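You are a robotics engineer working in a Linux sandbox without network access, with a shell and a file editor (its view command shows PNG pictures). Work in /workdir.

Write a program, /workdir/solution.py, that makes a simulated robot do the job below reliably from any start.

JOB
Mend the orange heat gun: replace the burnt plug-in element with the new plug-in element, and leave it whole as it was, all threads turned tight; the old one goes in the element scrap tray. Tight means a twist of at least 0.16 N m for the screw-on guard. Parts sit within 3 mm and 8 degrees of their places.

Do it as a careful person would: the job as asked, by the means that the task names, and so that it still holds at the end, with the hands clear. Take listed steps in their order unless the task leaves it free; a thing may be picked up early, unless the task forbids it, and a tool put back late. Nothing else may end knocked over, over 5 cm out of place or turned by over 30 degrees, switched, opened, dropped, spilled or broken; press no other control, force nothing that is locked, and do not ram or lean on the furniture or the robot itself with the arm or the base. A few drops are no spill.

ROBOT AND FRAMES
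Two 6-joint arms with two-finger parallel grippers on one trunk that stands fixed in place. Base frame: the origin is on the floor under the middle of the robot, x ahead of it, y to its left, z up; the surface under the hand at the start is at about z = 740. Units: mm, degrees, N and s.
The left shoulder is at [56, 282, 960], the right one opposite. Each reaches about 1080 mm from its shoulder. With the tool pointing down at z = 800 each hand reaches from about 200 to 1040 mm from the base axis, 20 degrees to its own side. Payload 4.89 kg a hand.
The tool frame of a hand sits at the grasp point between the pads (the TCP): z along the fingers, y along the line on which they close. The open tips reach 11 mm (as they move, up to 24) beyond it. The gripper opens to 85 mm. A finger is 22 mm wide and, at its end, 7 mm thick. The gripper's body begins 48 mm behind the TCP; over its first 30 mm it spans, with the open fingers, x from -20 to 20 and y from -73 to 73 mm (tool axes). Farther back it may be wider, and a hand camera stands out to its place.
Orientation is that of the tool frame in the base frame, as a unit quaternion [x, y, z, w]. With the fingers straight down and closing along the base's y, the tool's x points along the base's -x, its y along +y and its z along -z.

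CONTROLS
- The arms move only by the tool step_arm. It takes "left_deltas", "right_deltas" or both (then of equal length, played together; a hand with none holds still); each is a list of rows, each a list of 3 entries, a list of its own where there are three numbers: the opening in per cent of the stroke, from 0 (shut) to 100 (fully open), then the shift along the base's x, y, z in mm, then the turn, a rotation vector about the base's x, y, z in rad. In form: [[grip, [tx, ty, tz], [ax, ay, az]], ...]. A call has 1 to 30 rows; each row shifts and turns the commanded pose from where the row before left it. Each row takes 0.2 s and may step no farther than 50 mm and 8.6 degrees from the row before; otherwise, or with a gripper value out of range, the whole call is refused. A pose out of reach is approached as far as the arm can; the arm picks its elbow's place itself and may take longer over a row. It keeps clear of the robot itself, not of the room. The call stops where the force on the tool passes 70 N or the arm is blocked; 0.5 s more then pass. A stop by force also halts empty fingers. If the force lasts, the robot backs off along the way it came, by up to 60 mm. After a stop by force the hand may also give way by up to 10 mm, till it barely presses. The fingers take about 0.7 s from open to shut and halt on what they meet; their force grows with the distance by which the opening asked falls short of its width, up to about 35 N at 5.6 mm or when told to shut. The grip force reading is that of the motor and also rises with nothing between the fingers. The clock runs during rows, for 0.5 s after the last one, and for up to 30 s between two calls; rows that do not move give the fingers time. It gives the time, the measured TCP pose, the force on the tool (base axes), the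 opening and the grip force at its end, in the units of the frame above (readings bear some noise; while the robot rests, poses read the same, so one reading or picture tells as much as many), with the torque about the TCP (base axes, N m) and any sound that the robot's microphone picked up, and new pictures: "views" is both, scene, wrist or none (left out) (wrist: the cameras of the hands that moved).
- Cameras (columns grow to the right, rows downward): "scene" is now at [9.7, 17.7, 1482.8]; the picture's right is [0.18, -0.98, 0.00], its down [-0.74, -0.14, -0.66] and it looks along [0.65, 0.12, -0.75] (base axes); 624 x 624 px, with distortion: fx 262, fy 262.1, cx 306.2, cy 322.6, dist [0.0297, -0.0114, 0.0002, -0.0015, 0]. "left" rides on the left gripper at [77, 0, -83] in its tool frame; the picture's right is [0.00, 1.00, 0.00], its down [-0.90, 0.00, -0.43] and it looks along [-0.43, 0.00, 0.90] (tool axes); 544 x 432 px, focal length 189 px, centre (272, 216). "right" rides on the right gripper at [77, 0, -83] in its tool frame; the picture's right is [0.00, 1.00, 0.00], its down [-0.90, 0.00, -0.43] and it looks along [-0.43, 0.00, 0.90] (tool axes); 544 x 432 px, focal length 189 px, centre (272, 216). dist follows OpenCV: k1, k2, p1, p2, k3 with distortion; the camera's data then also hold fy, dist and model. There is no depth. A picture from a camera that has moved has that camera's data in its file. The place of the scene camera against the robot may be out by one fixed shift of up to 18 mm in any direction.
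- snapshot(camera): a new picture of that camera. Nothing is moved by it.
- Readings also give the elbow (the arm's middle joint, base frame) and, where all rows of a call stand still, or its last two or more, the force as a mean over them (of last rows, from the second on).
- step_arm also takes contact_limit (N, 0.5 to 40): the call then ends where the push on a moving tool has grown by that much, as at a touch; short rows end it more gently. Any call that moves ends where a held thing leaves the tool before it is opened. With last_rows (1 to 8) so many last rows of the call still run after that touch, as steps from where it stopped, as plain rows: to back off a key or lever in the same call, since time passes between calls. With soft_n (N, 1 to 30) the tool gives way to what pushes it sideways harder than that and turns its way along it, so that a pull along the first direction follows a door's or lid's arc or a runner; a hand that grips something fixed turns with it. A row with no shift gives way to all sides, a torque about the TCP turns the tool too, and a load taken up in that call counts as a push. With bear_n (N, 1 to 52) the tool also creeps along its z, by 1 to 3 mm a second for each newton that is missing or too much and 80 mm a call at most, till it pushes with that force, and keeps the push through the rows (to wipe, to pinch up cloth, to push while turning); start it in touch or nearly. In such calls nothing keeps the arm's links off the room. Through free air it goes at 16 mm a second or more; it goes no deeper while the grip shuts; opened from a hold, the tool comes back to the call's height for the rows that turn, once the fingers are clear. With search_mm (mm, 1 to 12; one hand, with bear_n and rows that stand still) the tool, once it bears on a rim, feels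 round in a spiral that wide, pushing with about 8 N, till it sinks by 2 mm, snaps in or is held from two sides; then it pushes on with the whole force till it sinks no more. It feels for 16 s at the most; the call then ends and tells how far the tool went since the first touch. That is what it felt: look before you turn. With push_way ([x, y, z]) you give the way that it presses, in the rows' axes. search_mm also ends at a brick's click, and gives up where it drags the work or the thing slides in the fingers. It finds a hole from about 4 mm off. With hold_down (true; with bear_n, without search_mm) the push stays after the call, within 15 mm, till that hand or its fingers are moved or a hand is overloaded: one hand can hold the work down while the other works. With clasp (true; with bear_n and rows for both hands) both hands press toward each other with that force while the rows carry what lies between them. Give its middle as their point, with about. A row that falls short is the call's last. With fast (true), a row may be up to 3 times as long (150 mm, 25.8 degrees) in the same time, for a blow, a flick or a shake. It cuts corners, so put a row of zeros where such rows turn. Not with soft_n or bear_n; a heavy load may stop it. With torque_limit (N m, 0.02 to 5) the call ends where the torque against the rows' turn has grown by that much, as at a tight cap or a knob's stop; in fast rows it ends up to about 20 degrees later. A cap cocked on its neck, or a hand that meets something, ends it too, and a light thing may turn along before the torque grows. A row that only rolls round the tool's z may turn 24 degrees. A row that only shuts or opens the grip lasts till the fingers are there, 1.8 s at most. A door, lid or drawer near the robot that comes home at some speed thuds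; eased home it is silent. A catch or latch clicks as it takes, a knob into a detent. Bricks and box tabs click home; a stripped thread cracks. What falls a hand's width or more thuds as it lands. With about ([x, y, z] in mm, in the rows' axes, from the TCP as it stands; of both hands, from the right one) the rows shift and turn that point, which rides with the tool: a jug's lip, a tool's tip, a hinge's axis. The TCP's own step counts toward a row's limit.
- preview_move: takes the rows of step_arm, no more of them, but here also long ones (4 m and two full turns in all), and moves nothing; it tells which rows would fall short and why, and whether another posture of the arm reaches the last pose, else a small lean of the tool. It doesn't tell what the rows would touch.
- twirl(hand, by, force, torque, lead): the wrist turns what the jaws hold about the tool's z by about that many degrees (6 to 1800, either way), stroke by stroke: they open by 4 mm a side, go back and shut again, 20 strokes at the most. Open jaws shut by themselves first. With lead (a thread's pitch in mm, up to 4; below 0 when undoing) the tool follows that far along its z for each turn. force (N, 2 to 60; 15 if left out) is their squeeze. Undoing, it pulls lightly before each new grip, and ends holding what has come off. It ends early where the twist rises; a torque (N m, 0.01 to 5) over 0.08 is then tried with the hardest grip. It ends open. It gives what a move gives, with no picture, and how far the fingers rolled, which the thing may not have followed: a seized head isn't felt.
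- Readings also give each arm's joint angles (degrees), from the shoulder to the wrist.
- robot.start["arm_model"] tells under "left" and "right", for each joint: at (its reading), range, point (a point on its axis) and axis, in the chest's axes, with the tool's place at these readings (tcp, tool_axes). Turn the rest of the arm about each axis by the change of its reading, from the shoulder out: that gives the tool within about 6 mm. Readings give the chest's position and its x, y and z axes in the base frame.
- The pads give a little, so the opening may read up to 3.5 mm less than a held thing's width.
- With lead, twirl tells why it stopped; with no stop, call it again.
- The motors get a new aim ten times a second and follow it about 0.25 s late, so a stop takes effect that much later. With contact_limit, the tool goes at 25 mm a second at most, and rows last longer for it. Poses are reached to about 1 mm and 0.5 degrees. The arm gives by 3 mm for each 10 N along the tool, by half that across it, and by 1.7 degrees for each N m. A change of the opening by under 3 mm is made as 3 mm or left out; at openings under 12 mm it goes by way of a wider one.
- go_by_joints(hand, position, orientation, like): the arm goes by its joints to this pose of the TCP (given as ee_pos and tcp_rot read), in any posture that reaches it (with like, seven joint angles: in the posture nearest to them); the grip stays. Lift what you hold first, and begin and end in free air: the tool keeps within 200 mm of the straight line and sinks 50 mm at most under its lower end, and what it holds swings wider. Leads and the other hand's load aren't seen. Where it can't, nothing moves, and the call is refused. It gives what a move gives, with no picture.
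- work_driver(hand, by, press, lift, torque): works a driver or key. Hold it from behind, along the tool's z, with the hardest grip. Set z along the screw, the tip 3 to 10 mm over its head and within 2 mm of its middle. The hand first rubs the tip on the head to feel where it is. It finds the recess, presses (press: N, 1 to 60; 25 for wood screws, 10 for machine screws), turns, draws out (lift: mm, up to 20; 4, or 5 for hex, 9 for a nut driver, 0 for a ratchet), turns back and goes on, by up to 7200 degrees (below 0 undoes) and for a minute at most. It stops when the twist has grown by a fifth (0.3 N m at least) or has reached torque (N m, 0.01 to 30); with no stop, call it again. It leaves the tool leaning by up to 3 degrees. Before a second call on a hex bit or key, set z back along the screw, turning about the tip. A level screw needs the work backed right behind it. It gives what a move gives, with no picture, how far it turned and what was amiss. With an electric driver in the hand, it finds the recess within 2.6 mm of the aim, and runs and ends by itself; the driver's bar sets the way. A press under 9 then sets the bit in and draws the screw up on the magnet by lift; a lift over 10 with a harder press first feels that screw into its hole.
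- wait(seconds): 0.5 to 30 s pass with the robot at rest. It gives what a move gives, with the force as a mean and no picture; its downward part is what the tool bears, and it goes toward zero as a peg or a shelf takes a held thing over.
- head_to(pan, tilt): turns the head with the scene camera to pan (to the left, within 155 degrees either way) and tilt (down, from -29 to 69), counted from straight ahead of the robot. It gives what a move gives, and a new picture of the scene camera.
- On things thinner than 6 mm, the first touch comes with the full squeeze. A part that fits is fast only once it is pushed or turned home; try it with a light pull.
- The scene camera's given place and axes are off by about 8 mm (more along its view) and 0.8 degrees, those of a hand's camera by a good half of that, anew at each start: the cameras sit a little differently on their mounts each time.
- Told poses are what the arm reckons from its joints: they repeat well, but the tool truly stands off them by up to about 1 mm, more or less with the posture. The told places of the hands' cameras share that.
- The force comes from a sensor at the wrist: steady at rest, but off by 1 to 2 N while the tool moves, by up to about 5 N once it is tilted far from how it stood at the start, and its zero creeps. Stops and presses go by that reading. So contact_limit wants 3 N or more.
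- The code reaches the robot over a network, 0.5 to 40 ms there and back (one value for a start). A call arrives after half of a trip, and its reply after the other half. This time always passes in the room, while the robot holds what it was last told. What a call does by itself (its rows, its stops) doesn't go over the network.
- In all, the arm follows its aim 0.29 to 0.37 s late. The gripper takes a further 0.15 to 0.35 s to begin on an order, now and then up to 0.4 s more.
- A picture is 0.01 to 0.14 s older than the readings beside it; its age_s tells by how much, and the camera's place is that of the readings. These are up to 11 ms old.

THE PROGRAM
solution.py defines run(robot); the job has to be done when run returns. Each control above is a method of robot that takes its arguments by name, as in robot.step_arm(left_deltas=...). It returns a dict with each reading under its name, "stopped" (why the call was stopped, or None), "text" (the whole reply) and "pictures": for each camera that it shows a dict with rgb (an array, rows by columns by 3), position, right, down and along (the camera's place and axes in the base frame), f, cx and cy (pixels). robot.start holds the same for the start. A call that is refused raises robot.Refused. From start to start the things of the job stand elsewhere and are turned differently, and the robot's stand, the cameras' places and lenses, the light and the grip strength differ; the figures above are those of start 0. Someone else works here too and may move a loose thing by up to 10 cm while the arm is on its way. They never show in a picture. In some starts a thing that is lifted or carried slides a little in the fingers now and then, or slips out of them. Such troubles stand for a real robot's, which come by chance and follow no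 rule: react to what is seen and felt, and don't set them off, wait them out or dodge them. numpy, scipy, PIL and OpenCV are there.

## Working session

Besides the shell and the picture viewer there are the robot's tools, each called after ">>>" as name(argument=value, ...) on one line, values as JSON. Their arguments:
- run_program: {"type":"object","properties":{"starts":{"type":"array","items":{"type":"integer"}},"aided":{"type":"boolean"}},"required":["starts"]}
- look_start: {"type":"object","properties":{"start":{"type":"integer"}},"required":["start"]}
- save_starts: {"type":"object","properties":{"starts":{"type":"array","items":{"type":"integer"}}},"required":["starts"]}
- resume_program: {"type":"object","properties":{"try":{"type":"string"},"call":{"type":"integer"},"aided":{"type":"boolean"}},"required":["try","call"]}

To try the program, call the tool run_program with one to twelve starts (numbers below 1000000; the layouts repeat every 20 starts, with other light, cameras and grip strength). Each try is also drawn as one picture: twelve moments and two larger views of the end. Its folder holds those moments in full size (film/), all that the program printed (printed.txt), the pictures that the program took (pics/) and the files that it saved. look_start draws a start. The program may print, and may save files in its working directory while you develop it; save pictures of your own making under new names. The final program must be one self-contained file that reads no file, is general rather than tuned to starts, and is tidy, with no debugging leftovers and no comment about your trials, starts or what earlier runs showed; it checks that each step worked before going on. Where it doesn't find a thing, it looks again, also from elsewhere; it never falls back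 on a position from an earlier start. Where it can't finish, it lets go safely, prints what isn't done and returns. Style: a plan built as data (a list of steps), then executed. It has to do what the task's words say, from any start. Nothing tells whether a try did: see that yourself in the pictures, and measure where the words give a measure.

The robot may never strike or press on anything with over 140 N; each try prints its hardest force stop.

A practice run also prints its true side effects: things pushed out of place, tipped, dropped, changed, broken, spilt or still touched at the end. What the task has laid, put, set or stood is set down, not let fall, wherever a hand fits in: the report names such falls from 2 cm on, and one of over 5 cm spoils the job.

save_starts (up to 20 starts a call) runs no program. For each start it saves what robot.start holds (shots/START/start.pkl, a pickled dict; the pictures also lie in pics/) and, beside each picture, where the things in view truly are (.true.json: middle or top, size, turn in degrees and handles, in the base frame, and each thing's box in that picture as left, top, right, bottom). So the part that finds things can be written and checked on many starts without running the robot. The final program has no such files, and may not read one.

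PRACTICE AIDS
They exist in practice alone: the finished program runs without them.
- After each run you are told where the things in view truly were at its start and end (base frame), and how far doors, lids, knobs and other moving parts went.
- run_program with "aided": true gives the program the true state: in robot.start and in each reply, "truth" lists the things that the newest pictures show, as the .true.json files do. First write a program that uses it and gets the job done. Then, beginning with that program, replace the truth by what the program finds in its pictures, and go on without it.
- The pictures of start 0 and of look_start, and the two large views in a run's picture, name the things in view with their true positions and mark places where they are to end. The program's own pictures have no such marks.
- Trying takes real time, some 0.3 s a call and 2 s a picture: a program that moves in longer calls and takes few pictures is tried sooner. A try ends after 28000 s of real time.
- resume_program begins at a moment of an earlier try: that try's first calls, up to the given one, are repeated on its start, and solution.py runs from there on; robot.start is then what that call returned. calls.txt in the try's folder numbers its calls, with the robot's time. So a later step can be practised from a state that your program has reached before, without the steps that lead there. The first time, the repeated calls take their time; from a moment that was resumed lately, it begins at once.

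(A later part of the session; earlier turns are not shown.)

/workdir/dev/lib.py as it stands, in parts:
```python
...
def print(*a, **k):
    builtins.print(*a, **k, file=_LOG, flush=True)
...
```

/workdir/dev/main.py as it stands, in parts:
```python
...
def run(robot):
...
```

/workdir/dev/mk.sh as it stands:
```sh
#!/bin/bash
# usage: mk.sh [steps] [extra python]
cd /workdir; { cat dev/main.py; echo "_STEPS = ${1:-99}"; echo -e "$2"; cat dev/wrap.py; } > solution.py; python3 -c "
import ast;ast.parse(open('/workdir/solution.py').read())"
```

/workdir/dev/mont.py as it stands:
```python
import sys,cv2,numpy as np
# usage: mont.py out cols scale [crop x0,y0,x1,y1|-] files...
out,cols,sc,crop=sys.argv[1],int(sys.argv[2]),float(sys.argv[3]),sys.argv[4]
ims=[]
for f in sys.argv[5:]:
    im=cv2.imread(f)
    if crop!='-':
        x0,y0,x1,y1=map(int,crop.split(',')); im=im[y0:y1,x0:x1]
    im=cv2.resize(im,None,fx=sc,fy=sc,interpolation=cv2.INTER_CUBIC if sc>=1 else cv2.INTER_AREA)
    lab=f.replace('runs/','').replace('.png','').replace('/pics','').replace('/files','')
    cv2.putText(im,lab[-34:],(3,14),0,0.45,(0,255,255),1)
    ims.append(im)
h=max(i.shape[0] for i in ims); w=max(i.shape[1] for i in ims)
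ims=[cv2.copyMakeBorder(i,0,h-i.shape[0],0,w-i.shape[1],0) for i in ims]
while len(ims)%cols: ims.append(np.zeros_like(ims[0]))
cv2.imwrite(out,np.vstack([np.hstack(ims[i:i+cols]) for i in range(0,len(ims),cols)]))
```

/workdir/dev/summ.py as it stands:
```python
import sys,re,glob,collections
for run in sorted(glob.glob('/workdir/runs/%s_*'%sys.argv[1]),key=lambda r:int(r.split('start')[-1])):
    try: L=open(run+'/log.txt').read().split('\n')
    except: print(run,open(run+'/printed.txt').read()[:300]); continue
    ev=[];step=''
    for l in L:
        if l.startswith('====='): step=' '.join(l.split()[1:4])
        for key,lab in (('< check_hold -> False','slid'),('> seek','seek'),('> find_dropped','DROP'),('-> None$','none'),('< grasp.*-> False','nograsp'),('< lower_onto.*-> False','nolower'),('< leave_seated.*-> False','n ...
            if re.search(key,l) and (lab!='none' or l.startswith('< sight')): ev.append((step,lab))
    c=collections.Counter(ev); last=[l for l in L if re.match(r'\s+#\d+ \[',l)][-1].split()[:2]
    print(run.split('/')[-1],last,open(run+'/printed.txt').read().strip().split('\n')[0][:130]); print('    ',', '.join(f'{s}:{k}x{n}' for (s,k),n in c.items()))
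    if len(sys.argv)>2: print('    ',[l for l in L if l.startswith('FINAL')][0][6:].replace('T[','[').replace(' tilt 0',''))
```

```bash
cd /workdir; cp dev/main.py dev/main_v10.py; cp dev/main.py solution.py; python3 -c "import ast;ast.parse(open('solution.py').read());print('ok')"; wc -l solution.py; ls runs | tail -4; awk 'length>120' solution.py | wc -l; sed -n '545,660p' solution.py
```

```text
ok
1343 solution.py
044_start67
045_start0
045_start16
045_start2
0
        self.lean = 0.0
        self.heading = -90 + HALF_FACET     # of the right hand at work, and of the nozzle
        self.axis = None                    # x and y of the gun's barrel
        self.overview = None
        self.tray = None
        self.holder = None                  # x and y of the new element's holder
        self.jaw_offsets = []               # how far beside the TCP the jaws were seen to shut
        self.spots = None                   # points of the bench, and the bare room round each
        self.room = None
        self.places = {}                    # part -> pose of its top where it stands loose
        self.hold = None
        self.gun_held = False
        self.guard_loose = False

    # ---- looking

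    def look(self):
        return View(self.right.call('snapshot', camera='right')['pictures']['right'], self.mount)

    def on_gun(self, height):
        return np.array([*self.axis, self.bench + height, self.heading, 0.0])

    def gun_frame(self, x, y, z):
        """A point given from the foot of the barrel, with y along the handle."""
        return np.array([*self.axis, self.bench]) + turn('z', self.heading + 90 - HALF_FACET) @ [x, y, z]

    @property
    def ceiling(self):
        """The height at which the hand clears everything, even with the longest part at its fingertips."""
        return self.bench + TUBE.below + TUBE.height + FINGERTIPS

    def go(self, position, rotation):
        """Take the right hand there, over the top of the gun unless it is all but there."""
        hand = self.right
        near = distance(position, hand.position) < 30 and np.linalg.norm(spin_between(hand.rotation, rotation)) < 0.3
        hand.travel(position, rotation, position[Z] if near else self.ceiling)

    def taken(self, but):
        """Points on the things that might be mistaken for a part that has gone astray."""
        points = [place[:3] - down * UP for place in self.places.values() for down in (0, 25, 50)]
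        points += [self.on_gun(height)[:3] for height in range(90, 290, 25)]
        return points if but is NEW else points + [np.array([*self.holder, self.bench + 10])]

    def sight(self, shape, guess, radius, turns=(0,), taken=()):
        """One picture: the view and the pose of the shape near the guess, or None."""
        view = self.look()
        score, pose = view.search(shape, guess, radius, (0,) if shape.round else turns, taken=taken)
        pose = fit([view], shape, pose, (X, Y))
        return (view, pose) if score > 0.45 and view.support(shape, pose) > 0.5 else None

    def hover(self, place, height):
        """Take the hand over the place, higher if things are in the way; False if it cannot get there."""
        position, rotation = np.array([*place[:2], min(height, self.ceiling)]), tool(self.heading, self.lean)
        if self.clearance(position, rotation, STROKE) < 15:
            position[Z] = self.ceiling
        overhead = self.right.drawn_in([*position[:2], self.ceiling], rotation)
        with suppress(OutOfReach):
            if all(self.right.reaches(point, rotation) for point in (overhead, position)):
                self.go(position, rotation)
                return True
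        return False

    def seek(self, shape, guess, radius, taken=()):
        """Look for the shape from higher up, from several sides."""
        for side in ((0, 0), (-60, -50), (-60, 50), (0, -90), (-110, 0)):
            if self.hover(guess[:2] + side, guess[Z] + 130):
                seen = self.sight(shape, guess, radius, range(-88, 89, 4), taken)
                if seen and seen[0].support(shape, seen[1]) > 0.72:
                    return seen[1]
        return None

    def spot_on_gun(self, shape, height, what):
        """Hover over the shape that tops the gun; gives the view and the pose seen in it."""
        guess = self.on_gun(height)
        self.right.opening = STROKE
        for _ in range(5):
            self.go(guess[:3] + HOVER * UP, tool(self.heading, self.lean))
            seen = self.sight(shape, guess, 25, range(-12, 13, 3))
            if seen and distance(seen[1], guess) < 12:
                self.axis = seen[1][:2]
                return seen
            guess = seen[1] if seen else self.seek(shape, guess, 120)
            if guess is None:
                break
        raise Trouble(f'the {what} is not to be seen')

    def measure_on_gun(self, shape, height, what):
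        """The pose of the shape that tops the gun, with its true height, from two sides."""
        for roll in (180, 135, 100, 160):
            first = self.spot_on_gun(shape, height, what)
            roll *= 1 if self.right.reading('joint angles')[-1] < -10 else -1
            self.right.roll(roll)
            second = self.sight(shape, first[1], 18, (-3, 0, 3))
            self.right.roll(-roll)
            if second:
                pose = self.triangulate(shape, first, second)
                if min(view.support(shape, pose) for view, _ in (first, second)) > 0.45:
                    self.axis = pose[:2]
                    return pose
        raise Trouble(f'the views of the {what} do not agree')

    @staticmethod
    def triangulate(shape, first, second):
        rays = [pose[:3] - view.origin for view, pose in (first, second)]
        lengths = np.linalg.lstsq(np.stack([rays[0], -rays[1]], 1), second[0].origin - first[0].origin, rcond=None)[0]
        start = np.array([*(first[0].origin + lengths[0] * rays[0]), *first[1][3:]])
        return fit((first[0], second[0]), shape, start, (X, Y, Z))

    def measure_built_in(self, part):
        return self.measure_on_gun(part.shape, part.seat + part.height, part.name)

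    def locate(self, part):
        """Hover over a loose part, wherever it has got to, till it is seen where it was expected."""
        shape, hand = part.shape, self.right
        for _ in range(7):
            guess = self.places[part]
```

```bash
cd /workdir; dev/mk.sh
```

```text
(no output)
```

>>> run_program(starts=[70,71,72,73,74,75,76,77,78,79,80,81])

```text
start 70: the program ran to its end; ended at 612 s after 362 calls; force stops 0; side effects: none; picture: runs/046_start70/film.png
truly, at the start (base frame, mm): flanged outlet tube middle [650.0, 70.0, 931.0], turned -90.0 degrees; new plug-in element middle [730.0, -100.0, 788.0], turned -90.0 degrees; screw-on guard middle [650.0, 70.0, 899.0], turned -90.0 degrees; wide nozzle middle [650.0, 70.0, 991.0], turned -90.0 degrees; element scrap tray top [634.0, -241.0, 744.0], turned -117.0 degrees; stripped gun body middle [650.0, 135.0, 815.0], turned -90.0 degrees
truly, at the end (base frame, mm): flanged outlet tube middle [651.0, 70.0, 931.0], turned -85.0 degrees; new plug-in element middle [651.0, 70.0, 917.0], turned -92.0 degrees; screw-on guard middle [651.0, 70.0, 900.0], turned -92.0 degrees; wide nozzle middle [651.0, 70.0, 991.0], turned -94.0 degrees; burnt plug-in element middle [633.0, -241.0, 789.0], turned -92.0 degrees; element scrap tray top [634.0, -241.0, 744.0], turned -117.0 degrees; stripped gun body middle [651.0, 135.0, 815.0], turned -90.0 degrees; hot end leaflet middle [845.0, 410.0, 873.0], turned -80.0 degrees; element scrap tray middle [634.0, -241.0, 757.0], turned -117.0 degrees; guide pillar middle [655.0, 595.0, 777.0], turned -90.0 degrees
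The heat gun is mended.

start 71: the program ran to its end; ended at 652 s after 366 calls; force stops 0; side effects: none; picture: runs/046_start71/film.png
truly, at the start (base frame, mm): flanged outlet tube middle [600.0, 120.0, 931.0], turned -90.0 degrees; new plug-in element middle [680.0, -50.0, 788.0], turned -90.0 degrees; screw-on guard middle [600.0, 120.0, 899.0], turned -90.0 degrees; wide nozzle middle [600.0, 120.0, 991.0], turned -90.0 degrees; element scrap tray top [480.0, -143.0, 744.0], turned -96.0 degrees; element scrap tray middle [480.0, -143.0, 757.0], turned -96.0 degrees
truly, at the end (base frame, mm): flanged outlet tube middle [601.0, 120.0, 931.0], turned -94.0 degrees; new plug-in element middle [601.0, 120.0, 917.0], turned -90.0 degrees; screw-on guard middle [601.0, 120.0, 900.0], turned -92.0 degrees; wide nozzle middle [601.0, 120.0, 991.0], turned -91.0 degrees; burnt plug-in element middle [481.0, -145.0, 789.0], turned -90.0 degrees; element scrap tray top [480.0, -143.0, 744.0], turned -96.0 degrees; stripped gun body middle [601.0, 185.0, 815.0], turned -90.0 degrees; hot end leaflet middle [831.0, 323.0, 873.0], turned -84.0 degrees; element scrap tray middle [480.0, -143.0, 757.0], turned -96.0 degrees; guide pillar middle [605.0, 645.0, 777.0], turned -90.0 degrees
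The heat gun is mended.

start 72: the program ran to its end; ended at 702 s after 424 calls; force stops 0; side effects: none; picture: runs/046_start72/film.png
truly, at the start (base frame, mm): flanged outlet tube middle [650.0, 70.0, 931.0], turned -90.0 degrees; new plug-in element middle [730.0, -100.0, 788.0], turned -90.0 degrees; screw-on guard middle [650.0, 70.0, 899.0], turned -90.0 degrees; wide nozzle middle [650.0, 70.0, 991.0], turned -90.0 degrees; element scrap tray top [604.0, -249.0, 744.0], turned -79.0 degrees; stripped gun body middle [650.0, 135.0, 815.0], turned -90.0 degrees
truly, at the end (base frame, mm): flanged outlet tube middle [649.0, 70.0, 931.0], turned -94.0 degrees; new plug-in element middle [649.0, 70.0, 917.0], turned -92.0 degrees; screw-on guard middle [649.0, 70.0, 899.0], turned -96.0 degrees; wide nozzle middle [649.0, 70.0, 991.0], turned -92.0 degrees; burnt plug-in element middle [603.0, -249.0, 789.0], turned -93.0 degrees; element scrap tray top [604.0, -249.0, 744.0], turned -79.0 degrees; stripped gun body middle [650.0, 135.0, 815.0], turned -90.0 degrees; hot end leaflet middle [889.0, 389.0, 873.0], turned -100.0 degrees; element scrap tray middle [604.0, -249.0, 757.0], turned -79.0 degrees; guide pillar middle [655.0, 595.0, 777.0], turned -90.0 degrees
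The heat gun is mended.

start 73: the program ran to its end; ended at 637 s after 370 calls; force stops 0; side effects: none; picture: runs/046_start73/film.png
truly, at the start (base frame, mm): flanged outlet tube middle [600.0, 220.0, 931.0], turned -90.0 degrees; new plug-in element middle [680.0, 50.0, 788.0], turned -90.0 degrees; screw-on guard middle [600.0, 220.0, 899.0], turned -90.0 degrees; wide nozzle middle [600.0, 220.0, 991.0], turned -90.0 degrees; element scrap tray top [470.0, -87.0, 744.0], turned -122.0 degrees
truly, at the end (base frame, mm): flanged outlet tube middle [600.0, 219.0, 931.0], turned -89.0 degrees; new plug-in element middle [599.0, 220.0, 917.0], turned -90.0 degrees; screw-on guard middle [599.0, 220.0, 900.0], turned -87.0 degrees; wide nozzle middle [600.0, 219.0, 991.0], turned -90.0 degrees; burnt plug-in element middle [471.0, -87.0, 789.0], turned -91.0 degrees; element scrap tray top [470.0, -87.0, 744.0], turned -122.0 degrees; stripped gun body middle [600.0, 285.0, 815.0], turned -90.0 degrees; hot end leaflet middle [818.0, 388.0, 873.0], turned -91.0 degrees; element scrap tray middle [470.0, -87.0, 757.0], turned -122.0 degrees; guide pillar middle [605.0, 745.0, 777.0], turned -90.0 degrees
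The heat gun is mended.

start 74: the program ran to its end; ended at 627 s after 363 calls; force stops 0; side effects: none; picture: runs/046_start74/film.png
truly, at the start (base frame, mm): flanged outlet tube middle [600.0, 70.0, 931.0], turned -90.0 degrees; new plug-in element middle [680.0, -100.0, 788.0], turned -90.0 degrees; screw-on guard middle [600.0, 70.0, 899.0], turned -90.0 degrees; wide nozzle middle [600.0, 70.0, 991.0], turned -90.0 degrees; element scrap tray top [462.0, -228.0, 744.0], turned -121.0 degrees; stripped gun body middle [600.0, 135.0, 815.0], turned -90.0 degrees
truly, at the end (base frame, mm): flanged outlet tube middle [599.0, 70.0, 931.0], turned -88.0 degrees; new plug-in element middle [599.0, 70.0, 917.0], turned -91.0 degrees; screw-on guard middle [599.0, 70.0, 899.0], turned -93.0 degrees; wide nozzle middle [599.0, 69.0, 991.0], turned -91.0 degrees; burnt plug-in element middle [463.0, -227.0, 789.0], turned -90.0 degrees; element scrap tray top [462.0, -228.0, 744.0], turned -121.0 degrees; stripped gun body middle [600.0, 135.0, 815.0], turned -90.0 degrees; hot end leaflet middle [819.0, 380.0, 873.0], turned -99.0 degrees; element scrap tray middle [462.0, -228.0, 757.0], turned -121.0 degrees; guide pillar middle [605.0, 595.0, 777.0], turned -90.0 degrees
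The heat gun is mended.

start 75: the program ran to its end; ended at 645 s after 371 calls; force stops 0; side effects: none; picture: runs/046_start75/film.png
truly, at the start (base frame, mm): flanged outlet tube middle [650.0, 70.0, 931.0], turned -90.0 degrees; new plug-in element middle [730.0, -100.0, 788.0], turned -90.0 degrees; screw-on guard middle [650.0, 70.0, 899.0], turned -90.0 degrees; wide nozzle middle [650.0, 70.0, 991.0], turned -90.0 degrees; element scrap tray top [518.0, -130.0, 744.0], turned -116.0 degrees
truly, at the end (base frame, mm): flanged outlet tube middle [651.0, 71.0, 931.0], turned -90.0 degrees; new plug-in element middle [651.0, 71.0, 917.0], turned -90.0 degrees; screw-on guard middle [651.0, 71.0, 899.0], turned -92.0 degrees; wide nozzle middle [651.0, 71.0, 991.0], turned -92.0 degrees; burnt plug-in element middle [519.0, -129.0, 789.0], turned -90.0 degrees; element scrap tray top [518.0, -130.0, 744.0], turned -116.0 degrees; stripped gun body middle [651.0, 136.0, 815.0], turned -90.0 degrees; hot end leaflet middle [816.0, 375.0, 873.0], turned -86.0 degrees; element scrap tray middle [518.0, -130.0, 757.0], turned -116.0 degrees; guide pillar middle [655.0, 595.0, 777.0], turned -90.0 degrees
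The heat gun is mended.

start 76: the program ran to its end; ended at 632 s after 364 calls; force stops 0; side effects: none; picture: runs/046_start76/film.png
truly, at the start (base frame, mm): flanged outlet tube middle [700.0, 170.0, 931.0], turned -90.0 degrees; new plug-in element middle [780.0, 0.0, 788.0], turned -90.0 degrees; screw-on guard middle [700.0, 170.0, 899.0], turned -90.0 degrees; wide nozzle middle [700.0, 170.0, 991.0], turned -90.0 degrees; element scrap tray top [614.0, -11.0, 744.0], turned 90.0 degrees
truly, at the end (base frame, mm): flanged outlet tube middle [699.0, 170.0, 931.0], turned -90.0 degrees; new plug-in element middle [699.0, 170.0, 917.0], turned -91.0 degrees; screw-on guard middle [699.0, 170.0, 900.0], turned -89.0 degrees; wide nozzle middle [699.0, 170.0, 991.0], turned -89.0 degrees; burnt plug-in element middle [614.0, -9.0, 789.0], turned -91.0 degrees; element scrap tray top [614.0, -11.0, 744.0], turned 90.0 degrees; stripped gun body middle [699.0, 235.0, 815.0], turned -90.0 degrees; hot end leaflet middle [939.0, 375.0, 873.0], turned -94.0 degrees; element scrap tray middle [614.0, -11.0, 757.0], turned 90.0 degrees; guide pillar middle [705.0, 695.0, 777.0], turned -90.0 degrees
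The heat gun is mended.

start 77: the program ran to its end; ended at 770 s after 463 calls; force stops 0; side effects: none; picture: runs/046_start77/film.png
truly, at the start (base frame, mm): flanged outlet tube middle [650.0, 70.0, 931.0], turned -90.0 degrees; new plug-in element middle [730.0, -100.0, 788.0], turned -90.0 degrees; screw-on guard middle [650.0, 70.0, 899.0], turned -90.0 degrees; wide nozzle middle [650.0, 70.0, 991.0], turned -90.0 degrees; element scrap tray top [617.0, -122.0, 744.0], turned -72.0 degrees; element scrap tray middle [617.0, -122.0, 757.0], turned -72.0 degrees
truly, at the end (base frame, mm): flanged outlet tube middle [650.0, 70.0, 931.0], turned -94.0 degrees; new plug-in element middle [650.0, 70.0, 917.0], turned -93.0 degrees; screw-on guard middle [650.0, 70.0, 899.0], turned -93.0 degrees; wide nozzle middle [650.0, 70.0, 991.0], turned -91.0 degrees; burnt plug-in element middle [616.0, -122.0, 789.0], turned -90.0 degrees; element scrap tray top [617.0, -122.0, 744.0], turned -72.0 degrees; stripped gun body middle [650.0, 135.0, 815.0], turned -90.0 degrees; hot end leaflet middle [818.0, 410.0, 873.0], turned -85.0 degrees; element scrap tray middle [617.0, -122.0, 757.0], turned -72.0 degrees; guide pillar middle [655.0, 595.0, 777.0], turned -90.0 degrees
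The heat gun is mended.

start 78: the program ran to its end; ended at 632 s after 368 calls; force stops 0; side effects: none; picture: runs/046_start78/film.png
truly, at the start (base frame, mm): flanged outlet tube middle [650.0, 120.0, 931.0], turned -90.0 degrees; new plug-in element middle [730.0, -50.0, 788.0], turned -90.0 degrees; screw-on guard middle [650.0, 120.0, 899.0], turned -90.0 degrees; wide nozzle middle [650.0, 120.0, 991.0], turned -90.0 degrees; element scrap tray top [573.0, -171.0, 744.0], turned -77.0 degrees; element scrap tray middle [573.0, -171.0, 757.0], turned -77.0 degrees
truly, at the end (base frame, mm): flanged outlet tube middle [650.0, 119.0, 931.0], turned -90.0 degrees; new plug-in element middle [650.0, 120.0, 917.0], turned -90.0 degrees; screw-on guard middle [650.0, 120.0, 899.0], turned -113.0 degrees; wide nozzle middle [650.0, 119.0, 991.0], turned -93.0 degrees; burnt plug-in element middle [574.0, -171.0, 789.0], turned -93.0 degrees; element scrap tray top [573.0, -171.0, 744.0], turned -77.0 degrees; stripped gun body middle [650.0, 185.0, 815.0], turned -90.0 degrees; hot end leaflet middle [888.0, 315.0, 873.0], turned -85.0 degrees; element scrap tray middle [573.0, -171.0, 757.0], turned -77.0 degrees; guide pillar middle [655.0, 645.0, 777.0], turned -90.0 degrees
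The heat gun is mended.

start 79: the program ran to its end; ended at 621 s after 368 calls; force stops 0; side effects: none; picture: runs/046_start79/film.png
truly, at the start (base frame, mm): flanged outlet tube middle [600.0, 120.0, 931.0], turned -90.0 degrees; new plug-in element middle [680.0, -50.0, 788.0], turned -90.0 degrees; screw-on guard middle [600.0, 120.0, 899.0], turned -90.0 degrees; wide nozzle middle [600.0, 120.0, 991.0], turned -90.0 degrees; element scrap tray top [600.0, -210.0, 744.0], turned -95.0 degrees; hot end leaflet middle [796.0, 280.0, 873.0], turned -91.0 degrees; stripped gun body middle [600.0, 185.0, 815.0], turned -90.0 degrees
truly, at the end (base frame, mm): flanged outlet tube middle [600.0, 120.0, 931.0], turned -90.0 degrees; new plug-in element middle [600.0, 120.0, 917.0], turned -90.0 degrees; screw-on guard middle [600.0, 120.0, 900.0], turned -90.0 degrees; wide nozzle middle [600.0, 120.0, 991.0], turned -91.0 degrees; burnt plug-in element middle [601.0, -210.0, 789.0], turned -90.0 degrees; element scrap tray top [600.0, -210.0, 744.0], turned -95.0 degrees; stripped gun body middle [600.0, 185.0, 815.0], turned -90.0 degrees; hot end leaflet middle [796.0, 280.0, 873.0], turned -91.0 degrees; guide pillar middle [605.0, 645.0, 777.0], turned -90.0 degrees; element scrap tray middle [600.0, -210.0, 757.0], turned -95.0 degrees
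The heat gun is mended.

start 80: the program ran to its end; ended at 651 s after 373 calls; force stops 0; side effects: none; picture: runs/046_start80/film.png
truly, at the start (base frame, mm): flanged outlet tube middle [600.0, 120.0, 931.0], turned -90.0 degrees; new plug-in element middle [680.0, -50.0, 788.0], turned -90.0 degrees; screw-on guard middle [600.0, 120.0, 899.0], turned -90.0 degrees; wide nozzle middle [600.0, 120.0, 991.0], turned -90.0 degrees; element scrap tray top [518.0, -162.0, 744.0], turned -95.0 degrees
truly, at the end (base frame, mm): flanged outlet tube middle [598.0, 120.0, 931.0], turned -90.0 degrees; new plug-in element middle [599.0, 120.0, 917.0], turned -90.0 degrees; screw-on guard middle [599.0, 120.0, 900.0], turned -90.0 degrees; wide nozzle middle [598.0, 120.0, 991.0], turned -91.0 degrees; burnt plug-in element middle [518.0, -163.0, 789.0], turned -91.0 degrees; element scrap tray top [518.0, -162.0, 744.0], turned -95.0 degrees; stripped gun body middle [599.0, 185.0, 815.0], turned -90.0 degrees; hot end leaflet middle [788.0, 509.0, 873.0], turned -83.0 degrees; element scrap tray middle [518.0, -162.0, 757.0], turned -95.0 degrees; guide pillar middle [605.0, 645.0, 777.0], turned -90.0 degrees
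The heat gun is mended.

start 81: the program ran to its end; ended at 688 s after 402 calls; force stops 0; side effects: none; picture: runs/046_start81/film.png
truly, at the start (base frame, mm): flanged outlet tube middle [600.0, 120.0, 931.0], turned -90.0 degrees; new plug-in element middle [680.0, -50.0, 788.0], turned -90.0 degrees; screw-on guard middle [600.0, 120.0, 899.0], turned -90.0 degrees; wide nozzle middle [600.0, 120.0, 991.0], turned -90.0 degrees; element scrap tray top [462.0, 47.0, 744.0], turned 106.0 degrees; hot end leaflet middle [806.0, 401.0, 873.0], turned -96.0 degrees; stripped gun body middle [600.0, 185.0, 815.0], turned -90.0 degrees
truly, at the end (base frame, mm): flanged outlet tube middle [601.0, 121.0, 931.0], turned -90.0 degrees; screw-on guard middle [601.0, 121.0, 900.0], turned -92.0 degrees; wide nozzle middle [601.0, 121.0, 991.0], turned -90.0 degrees; burnt plug-in element middle [462.0, 47.0, 789.0], turned -93.0 degrees; element scrap tray top [462.0, 47.0, 744.0], turned 106.0 degrees; stripped gun body middle [601.0, 186.0, 815.0], turned -90.0 degrees; hot end leaflet middle [806.0, 401.0, 873.0], turned -96.0 degrees; element scrap tray middle [462.0, 47.0, 757.0], turned 106.0 degrees; guide pillar middle [605.0, 645.0, 777.0], turned -90.0 degrees
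The heat gun is mended.
```

```bash
cd /workdir; cp dev/main.py solution.py; python3 dev/summ.py 046
```

```text
046_start70 ['#362', '[612]'] The heat gun is mended.
     
046_start71 ['#366', '[652]'] The heat gun is mended.
     
046_start72 ['#424', '[702]'] The heat gun is mended.
     plug the new:nolowerx1
046_start73 ['#370', '[637]'] The heat gun is mended.
     
046_start74 ['#363', '[627]'] The heat gun is mended.
     
046_start75 ['#371', '[645]'] The heat gun is mended.
     
046_start76 ['#364', '[632]'] The heat gun is mended.
     
046_start77 ['#463', '[770]'] The heat gun is mended.
     plug the new:nolowerx1
046_start78 ['#368', '[632]'] The heat gun is mended.
     
046_start79 ['#368', '[620]'] The heat gun is mended.
     
046_start80 ['#373', '[651]'] The heat gun is mended.
     screw the guard:nonex1, screw the guard:seekx1
046_start81 ['#402', '[688]'] The heat gun is mended.
     
```

```bash
cd /workdir; echo 81; sed -n '/plug the new/,/screw the guard/p' runs/046_start81/log.txt | grep "heard\|< measure_on\|< leave_seated\|=====" | cut -c1-170; echo; for s in 70 78 81; do sed -n '/screw the guard/,/push the nozzle/p' runs/046_start$s/log.txt | grep twirl | tail -1 | cut -c1-460; done; echo; for r in 046_start72 046_start77 043_start59; do echo $r; sed -n '/plug the new/,/put the tube/p' runs/$r/log.txt | grep -A7 "< check_hold" | cut -c1-170 | head -20; done
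```

```text
81
===== plug the new element in
< measure_on_gun socket -> [602.17 120.29 882.75 -82. 0. ] 
< measure_on_gun socket -> [602.12 120.19 882.59 -82. 0. ] 
  #254 [423] r step_ p=[601.1 120.3 957.6] h=-81.9 z=[0.3 0.0] j7=-63.2 f=[-2.8 -2.5 21.1] w=28.9 e=[-0.5 -0.3 10.9][0.0 -0.3 0.1] ## heard: snap
< measure_on_gun cap -> [602.09 120.16 963.84 -82. 0. ] 
< leave_seated new element -> True 
===== put the tube and its sleeve back
< measure_on_gun cap -> [602.25 120.2 963.83 -82. 0. ] 
< measure_on_gun rim -> [602.54 120.41 981.92 -82. 0. ] 
===== screw the guard on tight

  #296 [538] r twirl p=[651.2 69.8 937.0] h=149.0 z=[0.1 -0.1] j7=60.6 f=[0.5 0.7 -0.6] w=64.7 ## fingers rolled: 257.0 | strokes: 4 | stopped: the twist at the wrist rose to the torque asked for
  #302 [558] r twirl p=[650.1 119.4 939.3] h=120.1 z=[0.3 -0.0] j7=92.8 f=[0.2 0.0 0.2] w=64.3 ## fingers rolled: 260.0 | strokes: 4 | stopped: the twist at the wrist rose to the torque asked for
  #336 [612] r twirl p=[601.4 120.3 939.3] h=139.1 z=[0.2 0.2] j7=75.6 f=[0.9 -0.5 -0.4] w=64.8 ## fingers rolled: 249.0 | strokes: 4 | stopped: the twist at the wrist rose to the torque asked for

046_start72
< check_hold 4.00 -> True  expected [ 649.15 70.14 1032.94 -82.71 -0.24]
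> lower_onto new element [648.82 69.68 963.04 -82.54 0. ]
  #203 [360] r step_* p=[650.2 70.3 973.5] h=-82.7 z=[-0.1 -0.2] j7=-67.6 f=[0.4 -0.1 0.1] w=28.8 e=[0.3 0.3 0.5][-0.2 0.0 -0.1] 
  #204 [361] r step_ p=[650.0 70.3 973.4] h=-82.3 z=[-0.0 0.2] j7=-68.1 f=[0.1 -0.3 0.3] w=28.8 e=[0.2 0.4 0.4][0.2 0.0 0.2] 
  #205 [362] r step_* p=[649.9 69.6 961.0] h=-82.3 z=[-0.0 0.2] j7=-68.1 f=[0.4 0.3 0.9] w=28.8 ## stopped in row 1 (right hand): TOUCH
  #206 [364] r step_* p=[649.9 69.7 961.0] h=-82.3 z=[0.2 0.0] j7=-68.1 f=[0.5 0.1 1.5] w=28.8 ## stopped in row 1 (right hand): TOUCH
  #207 [364] r step_ p=[649.9 69.8 966.0] h=-82.3 z=[0.1 0.1] j7=-68.1 f=[0.4 -0.3 -0.6] w=28.8 e=[0.0 0.1 0.0][0.1 0.1 0.0] 
  #208 [366] r step_ p=[649.8 70.5 965.8] h=-82.8 z=[0.0 -0.0] j7=-67.5 f=[0.1 -0.4 -0.7] w=28.8 e=[0.0 -0.7 -0.2][0.0 -0.0 -0.2] 
--
< check_hold 4.00 -> True  expected [ 648.27 70.08 1032.64 -82.13 -0. ]
> lower_onto new element [648.18 69.9 963.04 -82.54 0. ]
  #267 [432] r step_* p=[649.0 70.2 973.0] h=-82.1 z=[0.0 -0.0] j7=-68.1 f=[0.2 -0.2 -0.3] w=28.8 e=[0.1 0.2 -0.0][-0.0 -0.0 0.3] 
  #268 [433] r step_ p=[649.0 70.2 972.8] h=-82.7 z=[0.0 -0.0] j7=-67.6 f=[0.1 -0.4 -0.4] w=28.8 e=[0.1 0.3 -0.2][0.0 0.0 -0.2] 
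  #269 [435] r step_* p=[649.4 69.7 963.1] h=-82.7 z=[0.0 -0.0] j7=-67.6 f=[0.1 0.0 -0.8] w=28.8 ## stopped in row 1 (right hand): TOUCH
  #270 [436] r step_* p=[648.7 70.2 957.1] h=-82.7 z=[0.2 -0.1] j7=-67.5 f=[0.7 -0.2 7.9] w=28.8 e=[-0.2 0.3 4.9][-0.1 -0.2 -0.2] 
< lower_onto new element -> True 
  #271 [437] r step_ p=[649.1 70.5 957.1] h=-82.7 z=[0.2 0.0] j7=-67.5 f=[-1.2 -0.8 11.0] w=28.8 e=[0.2 0.6 6.9][0.0 -0.2 -0.2] 
046_start77
< check_hold 4.00 -> True  expected [ 651.11 70.98 1032.86 -82.46 -0.09]
> lower_onto new element [651.5 70.97 962.95 -82.56 0. ]
  #205 [364] r step_* p=[650.8 70.8 973.4] h=-82.5 z=[0.0 -0.0] j7=-67.9 f=[-0.3 0.3 0.3] w=28.8 e=[0.1 0.5 0.4][0.0 0.0 0.1] 
  #206 [366] r step_ p=[650.8 70.8 973.5] h=-82.5 z=[0.0 -0.0] j7=-67.9 f=[-0.4 0.4 0.5] w=28.8 e=[0.0 0.5 0.5][-0.0 -0.0 0.1] 
  #207 [367] r step_* p=[650.9 70.6 961.2] h=-82.5 z=[0.2 0.0] j7=-68.0 f=[-0.2 0.8 1.6] w=28.8 ## stopped in row 1 (right hand): TOUCH
  #208 [368] r step_* p=[650.9 70.7 961.2] h=-82.5 z=[0.2 0.0] j7=-68.0 f=[0.3 0.4 1.8] w=28.8 ## stopped in row 1 (right hand): TOUCH
  #209 [369] r step_ p=[650.8 70.3 966.0] h=-82.5 z=[0.0 -0.0] j7=-68.0 f=[-0.2 0.1 -0.2] w=28.8 e=[-0.1 -0.4 -0.2][-0.0 0.2 -0.0] 
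  #210 [370] r step_ p=[650.7 71.3 966.1] h=-82.9 z=[0.1 -0.1] j7=-67.4 f=[-0.2 -0.3 0.2] w=28.8 e=[-0.1 -0.3 -0.1][-0.1 -0.1 -0.3] 
--
< check_hold 4.00 -> False  expected [ 650.7 70.69 1032.65 -82.46 0.01]
< free_spot new element -> [ 495.66 -284.12 830.95 -82.56 0. ] 
> set_down [ 495.66 -284.12 830.95 -82.56 0. ]
  #269 [442] r step_ p=[650.3 70.1 1085.1] h=-82.5 z=[-0.2 -0.2] j7=-67.9 f=[-0.1 0.1 -0.6] w=28.4 e=[0.4 -0.3 0.1][-0.2 0.1 0.1] 
  #271 [446] r step_ p=[495.1 -285.1 1085.1] h=-82.5 z=[-0.2 -0.2] j7=-97.4 f=[-0.1 0.5 -0.6] w=28.4 e=[0.2 -0.6 0.1][-0.2 0.2 0.1] 
  #272 [448] r step_ p=[494.9 -285.0 882.9] h=-82.5 z=[0.1 -0.1] j7=-97.4 f=[-0.3 0.0 -0.2] w=28.4 e=[0.0 -0.5 -0.7][-0.1 -0.1 0.1] 
  #273 [451] r step_* p=[494.8 -284.9 828.1] h=-82.5 z=[0.0 -0.0] j7=-97.4 f=[-0.1 -0.1 1.0] w=28.4 ## stopped in row 3 (right hand): TOUCH
  #274 [452] r step_ p=[494.8 -284.9 828.1] h=-82.5 z=[0.0 -0.0] j7=-97.4 f=[-0.2 0.1 0.5] w=51.7 e=[0.0 0.0 0.0][-0.0 -0.0 0.0] 
--
< check_hold 4.00 -> True  expected [ 650.79 70.65 1032.65 -82.62 0.08]
> lower_onto new element [650.82 70.7 962.95 -82.56 0. ]
043_start59
< check_hold -> True  expected [ 600.85 121.62 1032.91 -82.62 -0.09] bias [ 0.2 0.29 -0. 0. 0. ]
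> lower_onto new element [600.5 121.64 962.51 -82.52 0. ]
  #206 [354] r step_* p=[600.5 121.6 972.3] h=-82.6 z=[0.0 -0.2] j7=-62.4 f=[-0.3 0.4 -0.4] w=28.8 e=[-0.0 0.3 -0.2][-0.1 0.0 -0.1] 
  #207 [355] r step_ p=[600.5 121.6 972.5] h=-82.6 z=[0.1 -0.1] j7=-62.4 f=[-0.2 0.4 0.0] w=28.8 e=[0.1 0.3 -0.0][-0.1 -0.1 -0.1] 
  #208 [356] r step_* p=[600.5 121.5 961.0] h=-82.6 z=[0.1 -0.1] j7=-62.4 f=[-0.3 0.0 0.9] w=28.8 ## stopped in row 1 (right hand): TOUCH
  #209 [358] r step_* p=[600.4 121.4 961.0] h=-82.6 z=[0.1 -0.1] j7=-62.4 f=[0.4 0.1 -0.1] w=28.8 ## stopped in row 1 (right hand): TOUCH
  #210 [358] r step_ p=[600.3 121.5 965.9] h=-82.6 z=[0.1 -0.1] j7=-62.4 f=[-0.4 0.2 -1.3] w=28.8 e=[-0.1 0.1 -0.1][0.0 -0.0 0.0] 
  #211 [360] r step_ p=[600.5 122.2 965.7] h=-82.1 z=[-0.3 -0.3] j7=-62.9 f=[1.0 -0.5 -0.6] w=28.8 e=[0.1 -0.4 -0.3][-0.3 0.3 0.4] 
--
< check_hold -> True  expected [ 600.02 121.32 1032.41 -82.62 -0. ] bias [0.31 0.44 0. 0. 0. ]
> lower_onto new element [599.91 121.79 962.51 -82.52 0. ]
  #267 [425] r step_* p=[600.0 121.7 971.8] h=-82.6 z=[0.0 -0.0] j7=-62.4 f=[-0.3 0.0 0.4] w=28.8 e=[0.3 -0.4 -0.7][-0.0 0.0 -0.1] 
  #268 [426] r step_ p=[600.0 121.7 972.1] h=-82.6 z=[0.0 -0.0] j7=-62.4 f=[-0.1 -0.1 0.2] w=28.8 e=[0.3 -0.5 -0.4][-0.0 0.0 -0.1] 
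  #269 [427] r step_* p=[600.2 121.8 956.1] h=-82.6 z=[0.0 -0.0] j7=-62.4 f=[0.5 -0.2 0.7] w=28.8 ## stopped in row 1 (right hand): TOUCH
< lower_onto new element -> True 
  #270 [428] r step_ p=[600.2 121.9 956.1] h=-82.6 z=[0.2 0.0] j7=-62.4 f=[0.4 -0.5 3.5] w=28.8 e=[0.0 0.1 2.0][0.0 -0.2 0.0] 
  #271 [429] r step_ p=[600.4 122.1 956.0] h=-82.6 z=[0.2 0.0] j7=-62.4 f=[-0.7 -0.8 7.6] w=28.8 e=[0.2 0.3 3.9][0.0 -0.2 0.0] 
```

View /workdir/runs/046_start81/film.png

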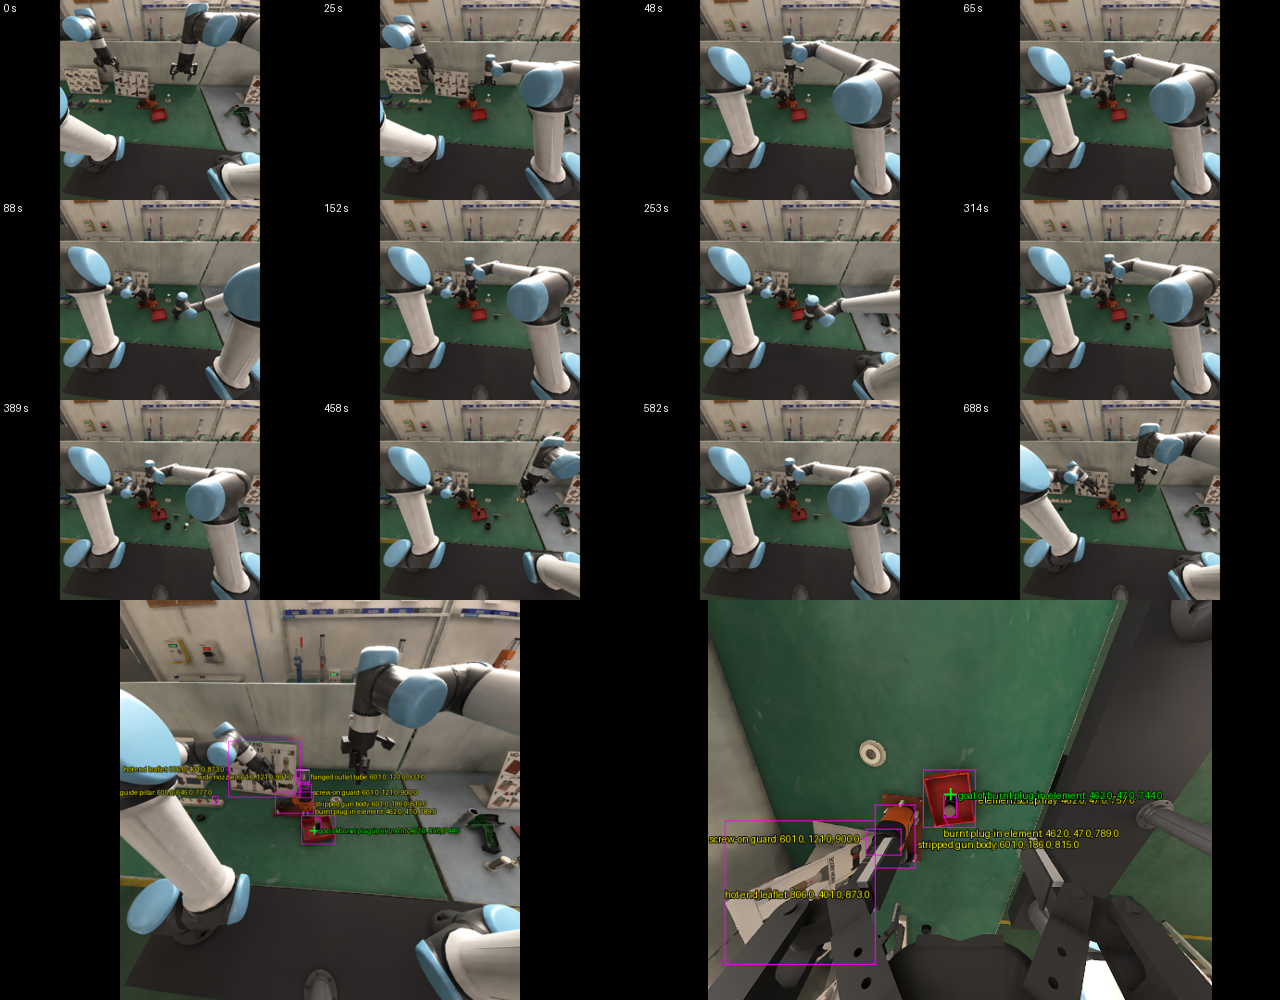

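```bash
cd /workdir; for r in 046_start72 046_start77 043_start59; do echo $r; sed -n '/plug the new/,/put the tube/p' runs/$r/log.txt | sed -n '/> lower_onto/,/< set_down/p' | grep "TOUCH\|set_down\|lower_onto" | cut -c1-110 | head -15; done; python3 - <<'E'
import re,glob
fs=[]
for r in ('046_start72','046_start77','043_start59'):
    L=open(f'/workdir/runs/{r}/log.txt').read().split('\n'); i0=[i for i,l in enumerate(L) if 'plug the new' in l][0]; n=None; got=[]
    for l in L[i0:]:
        k=re.match(r'\s+#(\d+) snap',l)
        if k: n=int(k[1])
        if l.startswith(('< fit_in_hand','< check_hold')): got.append(f'runs/{r}/v{n:03d}.png')
    fs+=got[:2]
import subprocess; subprocess.run(['python3','dev/mont.py','pics/m.png','6','1.6','190,170,355,340',*fs])
E
```

```text
046_start72
> lower_onto new element [648.82 69.68 963.04 -82.54 0. ]
  #205 [362] r step_* p=[649.9 69.6 961.0] h=-82.3 z=[-0.0 0.2] j7=-68.1 f=[0.4 0.3 0.9] w=28.8 ## stopped in 
  #206 [364] r step_* p=[649.9 69.7 961.0] h=-82.3 z=[0.2 0.0] j7=-68.1 f=[0.5 0.1 1.5] w=28.8 ## stopped in r
  #209 [367] r step_* p=[649.3 71.1 961.0] h=-82.8 z=[0.0 -0.0] j7=-67.5 f=[0.7 -0.4 1.2] w=28.8 ## stopped in
  #210 [368] r step_* p=[649.6 71.3 961.1] h=-82.7 z=[0.0 -0.0] j7=-67.6 f=[0.6 -0.8 1.4] w=28.8 ## stopped in
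  #215 [373] r step_* p=[650.0 68.7 960.9] h=-82.3 z=[-0.3 -0.0] j7=-68.2 f=[-0.1 1.0 1.1] w=28.8 ## stopped i
  #216 [374] r step_* p=[649.9 68.8 960.9] h=-82.5 z=[-0.1 -0.1] j7=-68.0 f=[0.0 0.3 1.7] w=28.8 ## stopped in
  #221 [380] r step_* p=[650.8 70.0 960.9] h=-82.5 z=[-0.2 -0.2] j7=-68.0 f=[-0.5 -1.0 1.7] w=28.8 ## stopped 
  #222 [381] r step_* p=[650.9 69.9 960.9] h=-82.5 z=[-0.2 -0.2] j7=-68.0 f=[0.2 -0.5 1.3] w=28.8 ## stopped i
  #227 [386] r step_* p=[648.9 69.7 960.7] h=-82.5 z=[0.3 0.2] j7=-67.9 f=[1.4 -0.3 1.1] w=28.8 ## stopped in 
  #228 [388] r step_* p=[648.7 69.8 960.7] h=-82.8 z=[0.3 0.2] j7=-67.5 f=[0.7 0.0 1.2] w=28.8 ## stopped in r
< lower_onto new element -> False 
> set_down [493.92 104.29 831.04 -82.54 0. ]
  #235 [397] r step_* p=[494.9 104.8 827.5] h=-82.3 z=[-0.1 -0.3] j7=-58.6 f=[-0.1 -0.3 0.8] w=28.8 ## stopped
< set_down [493.92 104.29 831.04 -82.54 0. ] -> True
046_start77
> lower_onto new element [651.5 70.97 962.95 -82.56 0. ]
  #207 [367] r step_* p=[650.9 70.6 961.2] h=-82.5 z=[0.2 0.0] j7=-68.0 f=[-0.2 0.8 1.6] w=28.8 ## stopped in 
  #208 [368] r step_* p=[650.9 70.7 961.2] h=-82.5 z=[0.2 0.0] j7=-68.0 f=[0.3 0.4 1.8] w=28.8 ## stopped in r
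  #211 [372] r step_* p=[650.4 71.2 961.2] h=-82.9 z=[0.2 0.0] j7=-67.4 f=[0.1 0.2 2.0] w=28.8 ## stopped in r
  #212 [373] r step_* p=[651.2 71.4 961.2] h=-82.6 z=[-0.2 -0.1] j7=-67.7 f=[-0.4 0.1 1.5] w=28.8 ## stopped i
  #215 [376] r step_* p=[651.1 69.1 961.3] h=-82.6 z=[0.2 0.2] j7=-67.9 f=[0.2 0.8 1.7] w=28.8 ## stopped in r
  #216 [377] r step_* p=[650.7 69.3 961.3] h=-82.6 z=[0.4 0.1] j7=-67.8 f=[-0.4 0.6 1.5] w=28.8 ## stopped in 
  #221 [383] r step_* p=[651.7 70.0 961.2] h=-82.6 z=[-0.2 -0.0] j7=-67.8 f=[-0.4 0.3 1.1] w=28.8 ## stopped i
  #222 [384] r step_* p=[651.8 70.1 961.2] h=-82.6 z=[-0.2 -0.0] j7=-67.8 f=[-1.1 0.1 1.9] w=28.8 ## stopped i
  #226 [389] r step_* p=[649.7 70.6 960.9] h=-82.6 z=[0.2 -0.2] j7=-67.6 f=[0.7 0.2 1.6] w=28.8 ## stopped in 
  #227 [390] r step_* p=[650.2 70.8 960.9] h=-82.6 z=[-0.2 -0.3] j7=-67.7 f=[0.7 0.1 1.3] w=28.8 ## stopped in
< lower_onto new element -> False 
> set_down [ 495.66 -284.12 830.95 -82.56 0. ]
  #234 [401] r step_* p=[494.7 -284.4 827.9] h=-82.6 z=[0.2 0.0] j7=-97.2 f=[-0.2 0.1 0.6] w=28.4 ## stopped i
< set_down [ 495.66 -284.12 830.95 -82.56 0. ] -> True
043_start59
> lower_onto new element [600.5 121.64 962.51 -82.52 0. ]
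  #208 [356] r step_* p=[600.5 121.5 961.0] h=-82.6 z=[0.1 -0.1] j7=-62.4 f=[-0.3 0.0 0.9] w=28.8 ## stopped i
  #209 [358] r step_* p=[600.4 121.4 961.0] h=-82.6 z=[0.1 -0.1] j7=-62.4 f=[0.4 0.1 -0.1] w=28.8 ## stopped i
  #212 [361] r step_* p=[600.8 122.3 961.1] h=-82.1 z=[-0.2 -0.1] j7=-62.9 f=[0.2 -0.5 1.1] w=28.8 ## stopped 
  #213 [362] r step_* p=[600.8 122.3 961.1] h=-82.6 z=[-0.2 -0.2] j7=-62.4 f=[-0.2 -0.1 1.9] w=28.8 ## stopped
  #216 [365] r step_* p=[600.6 120.1 961.0] h=-82.1 z=[0.2 0.3] j7=-63.1 f=[-0.7 1.3 1.1] w=28.8 ## stopped in
  #217 [366] r step_* p=[600.5 120.2 961.0] h=-82.5 z=[0.1 0.2] j7=-62.7 f=[1.0 0.8 1.4] w=28.8 ## stopped in 
  #221 [371] r step_* p=[601.2 121.1 960.8] h=-82.5 z=[0.0 -0.2] j7=-62.6 f=[-0.5 0.4 0.3] w=28.8 ## stopped i
  #222 [372] r step_* p=[601.3 121.3 960.8] h=-82.5 z=[-0.1 -0.2] j7=-62.6 f=[-0.9 -0.1 0.9] w=28.8 ## stopped
  #226 [376] r step_* p=[599.7 121.2 961.0] h=-82.5 z=[-0.0 0.2] j7=-62.6 f=[0.5 0.1 0.8] w=28.8 ## stopped in
  #227 [377] r step_* p=[599.4 121.1 961.0] h=-82.5 z=[0.1 0.2] j7=-62.6 f=[0.6 0.0 1.7] w=28.8 ## stopped in 
< lower_onto new element -> False 
> set_down [330.31 66.15 830.51 -82.52 0. ]
  #234 [387] r step_* p=[330.1 66.0 827.4] h=-82.5 z=[0.0 -0.2] j7=-50.5 f=[-0.5 -0.2 0.1] w=28.8 ## stopped i
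< set_down [330.31 66.15 830.51 -82.52 0. ] -> True
```

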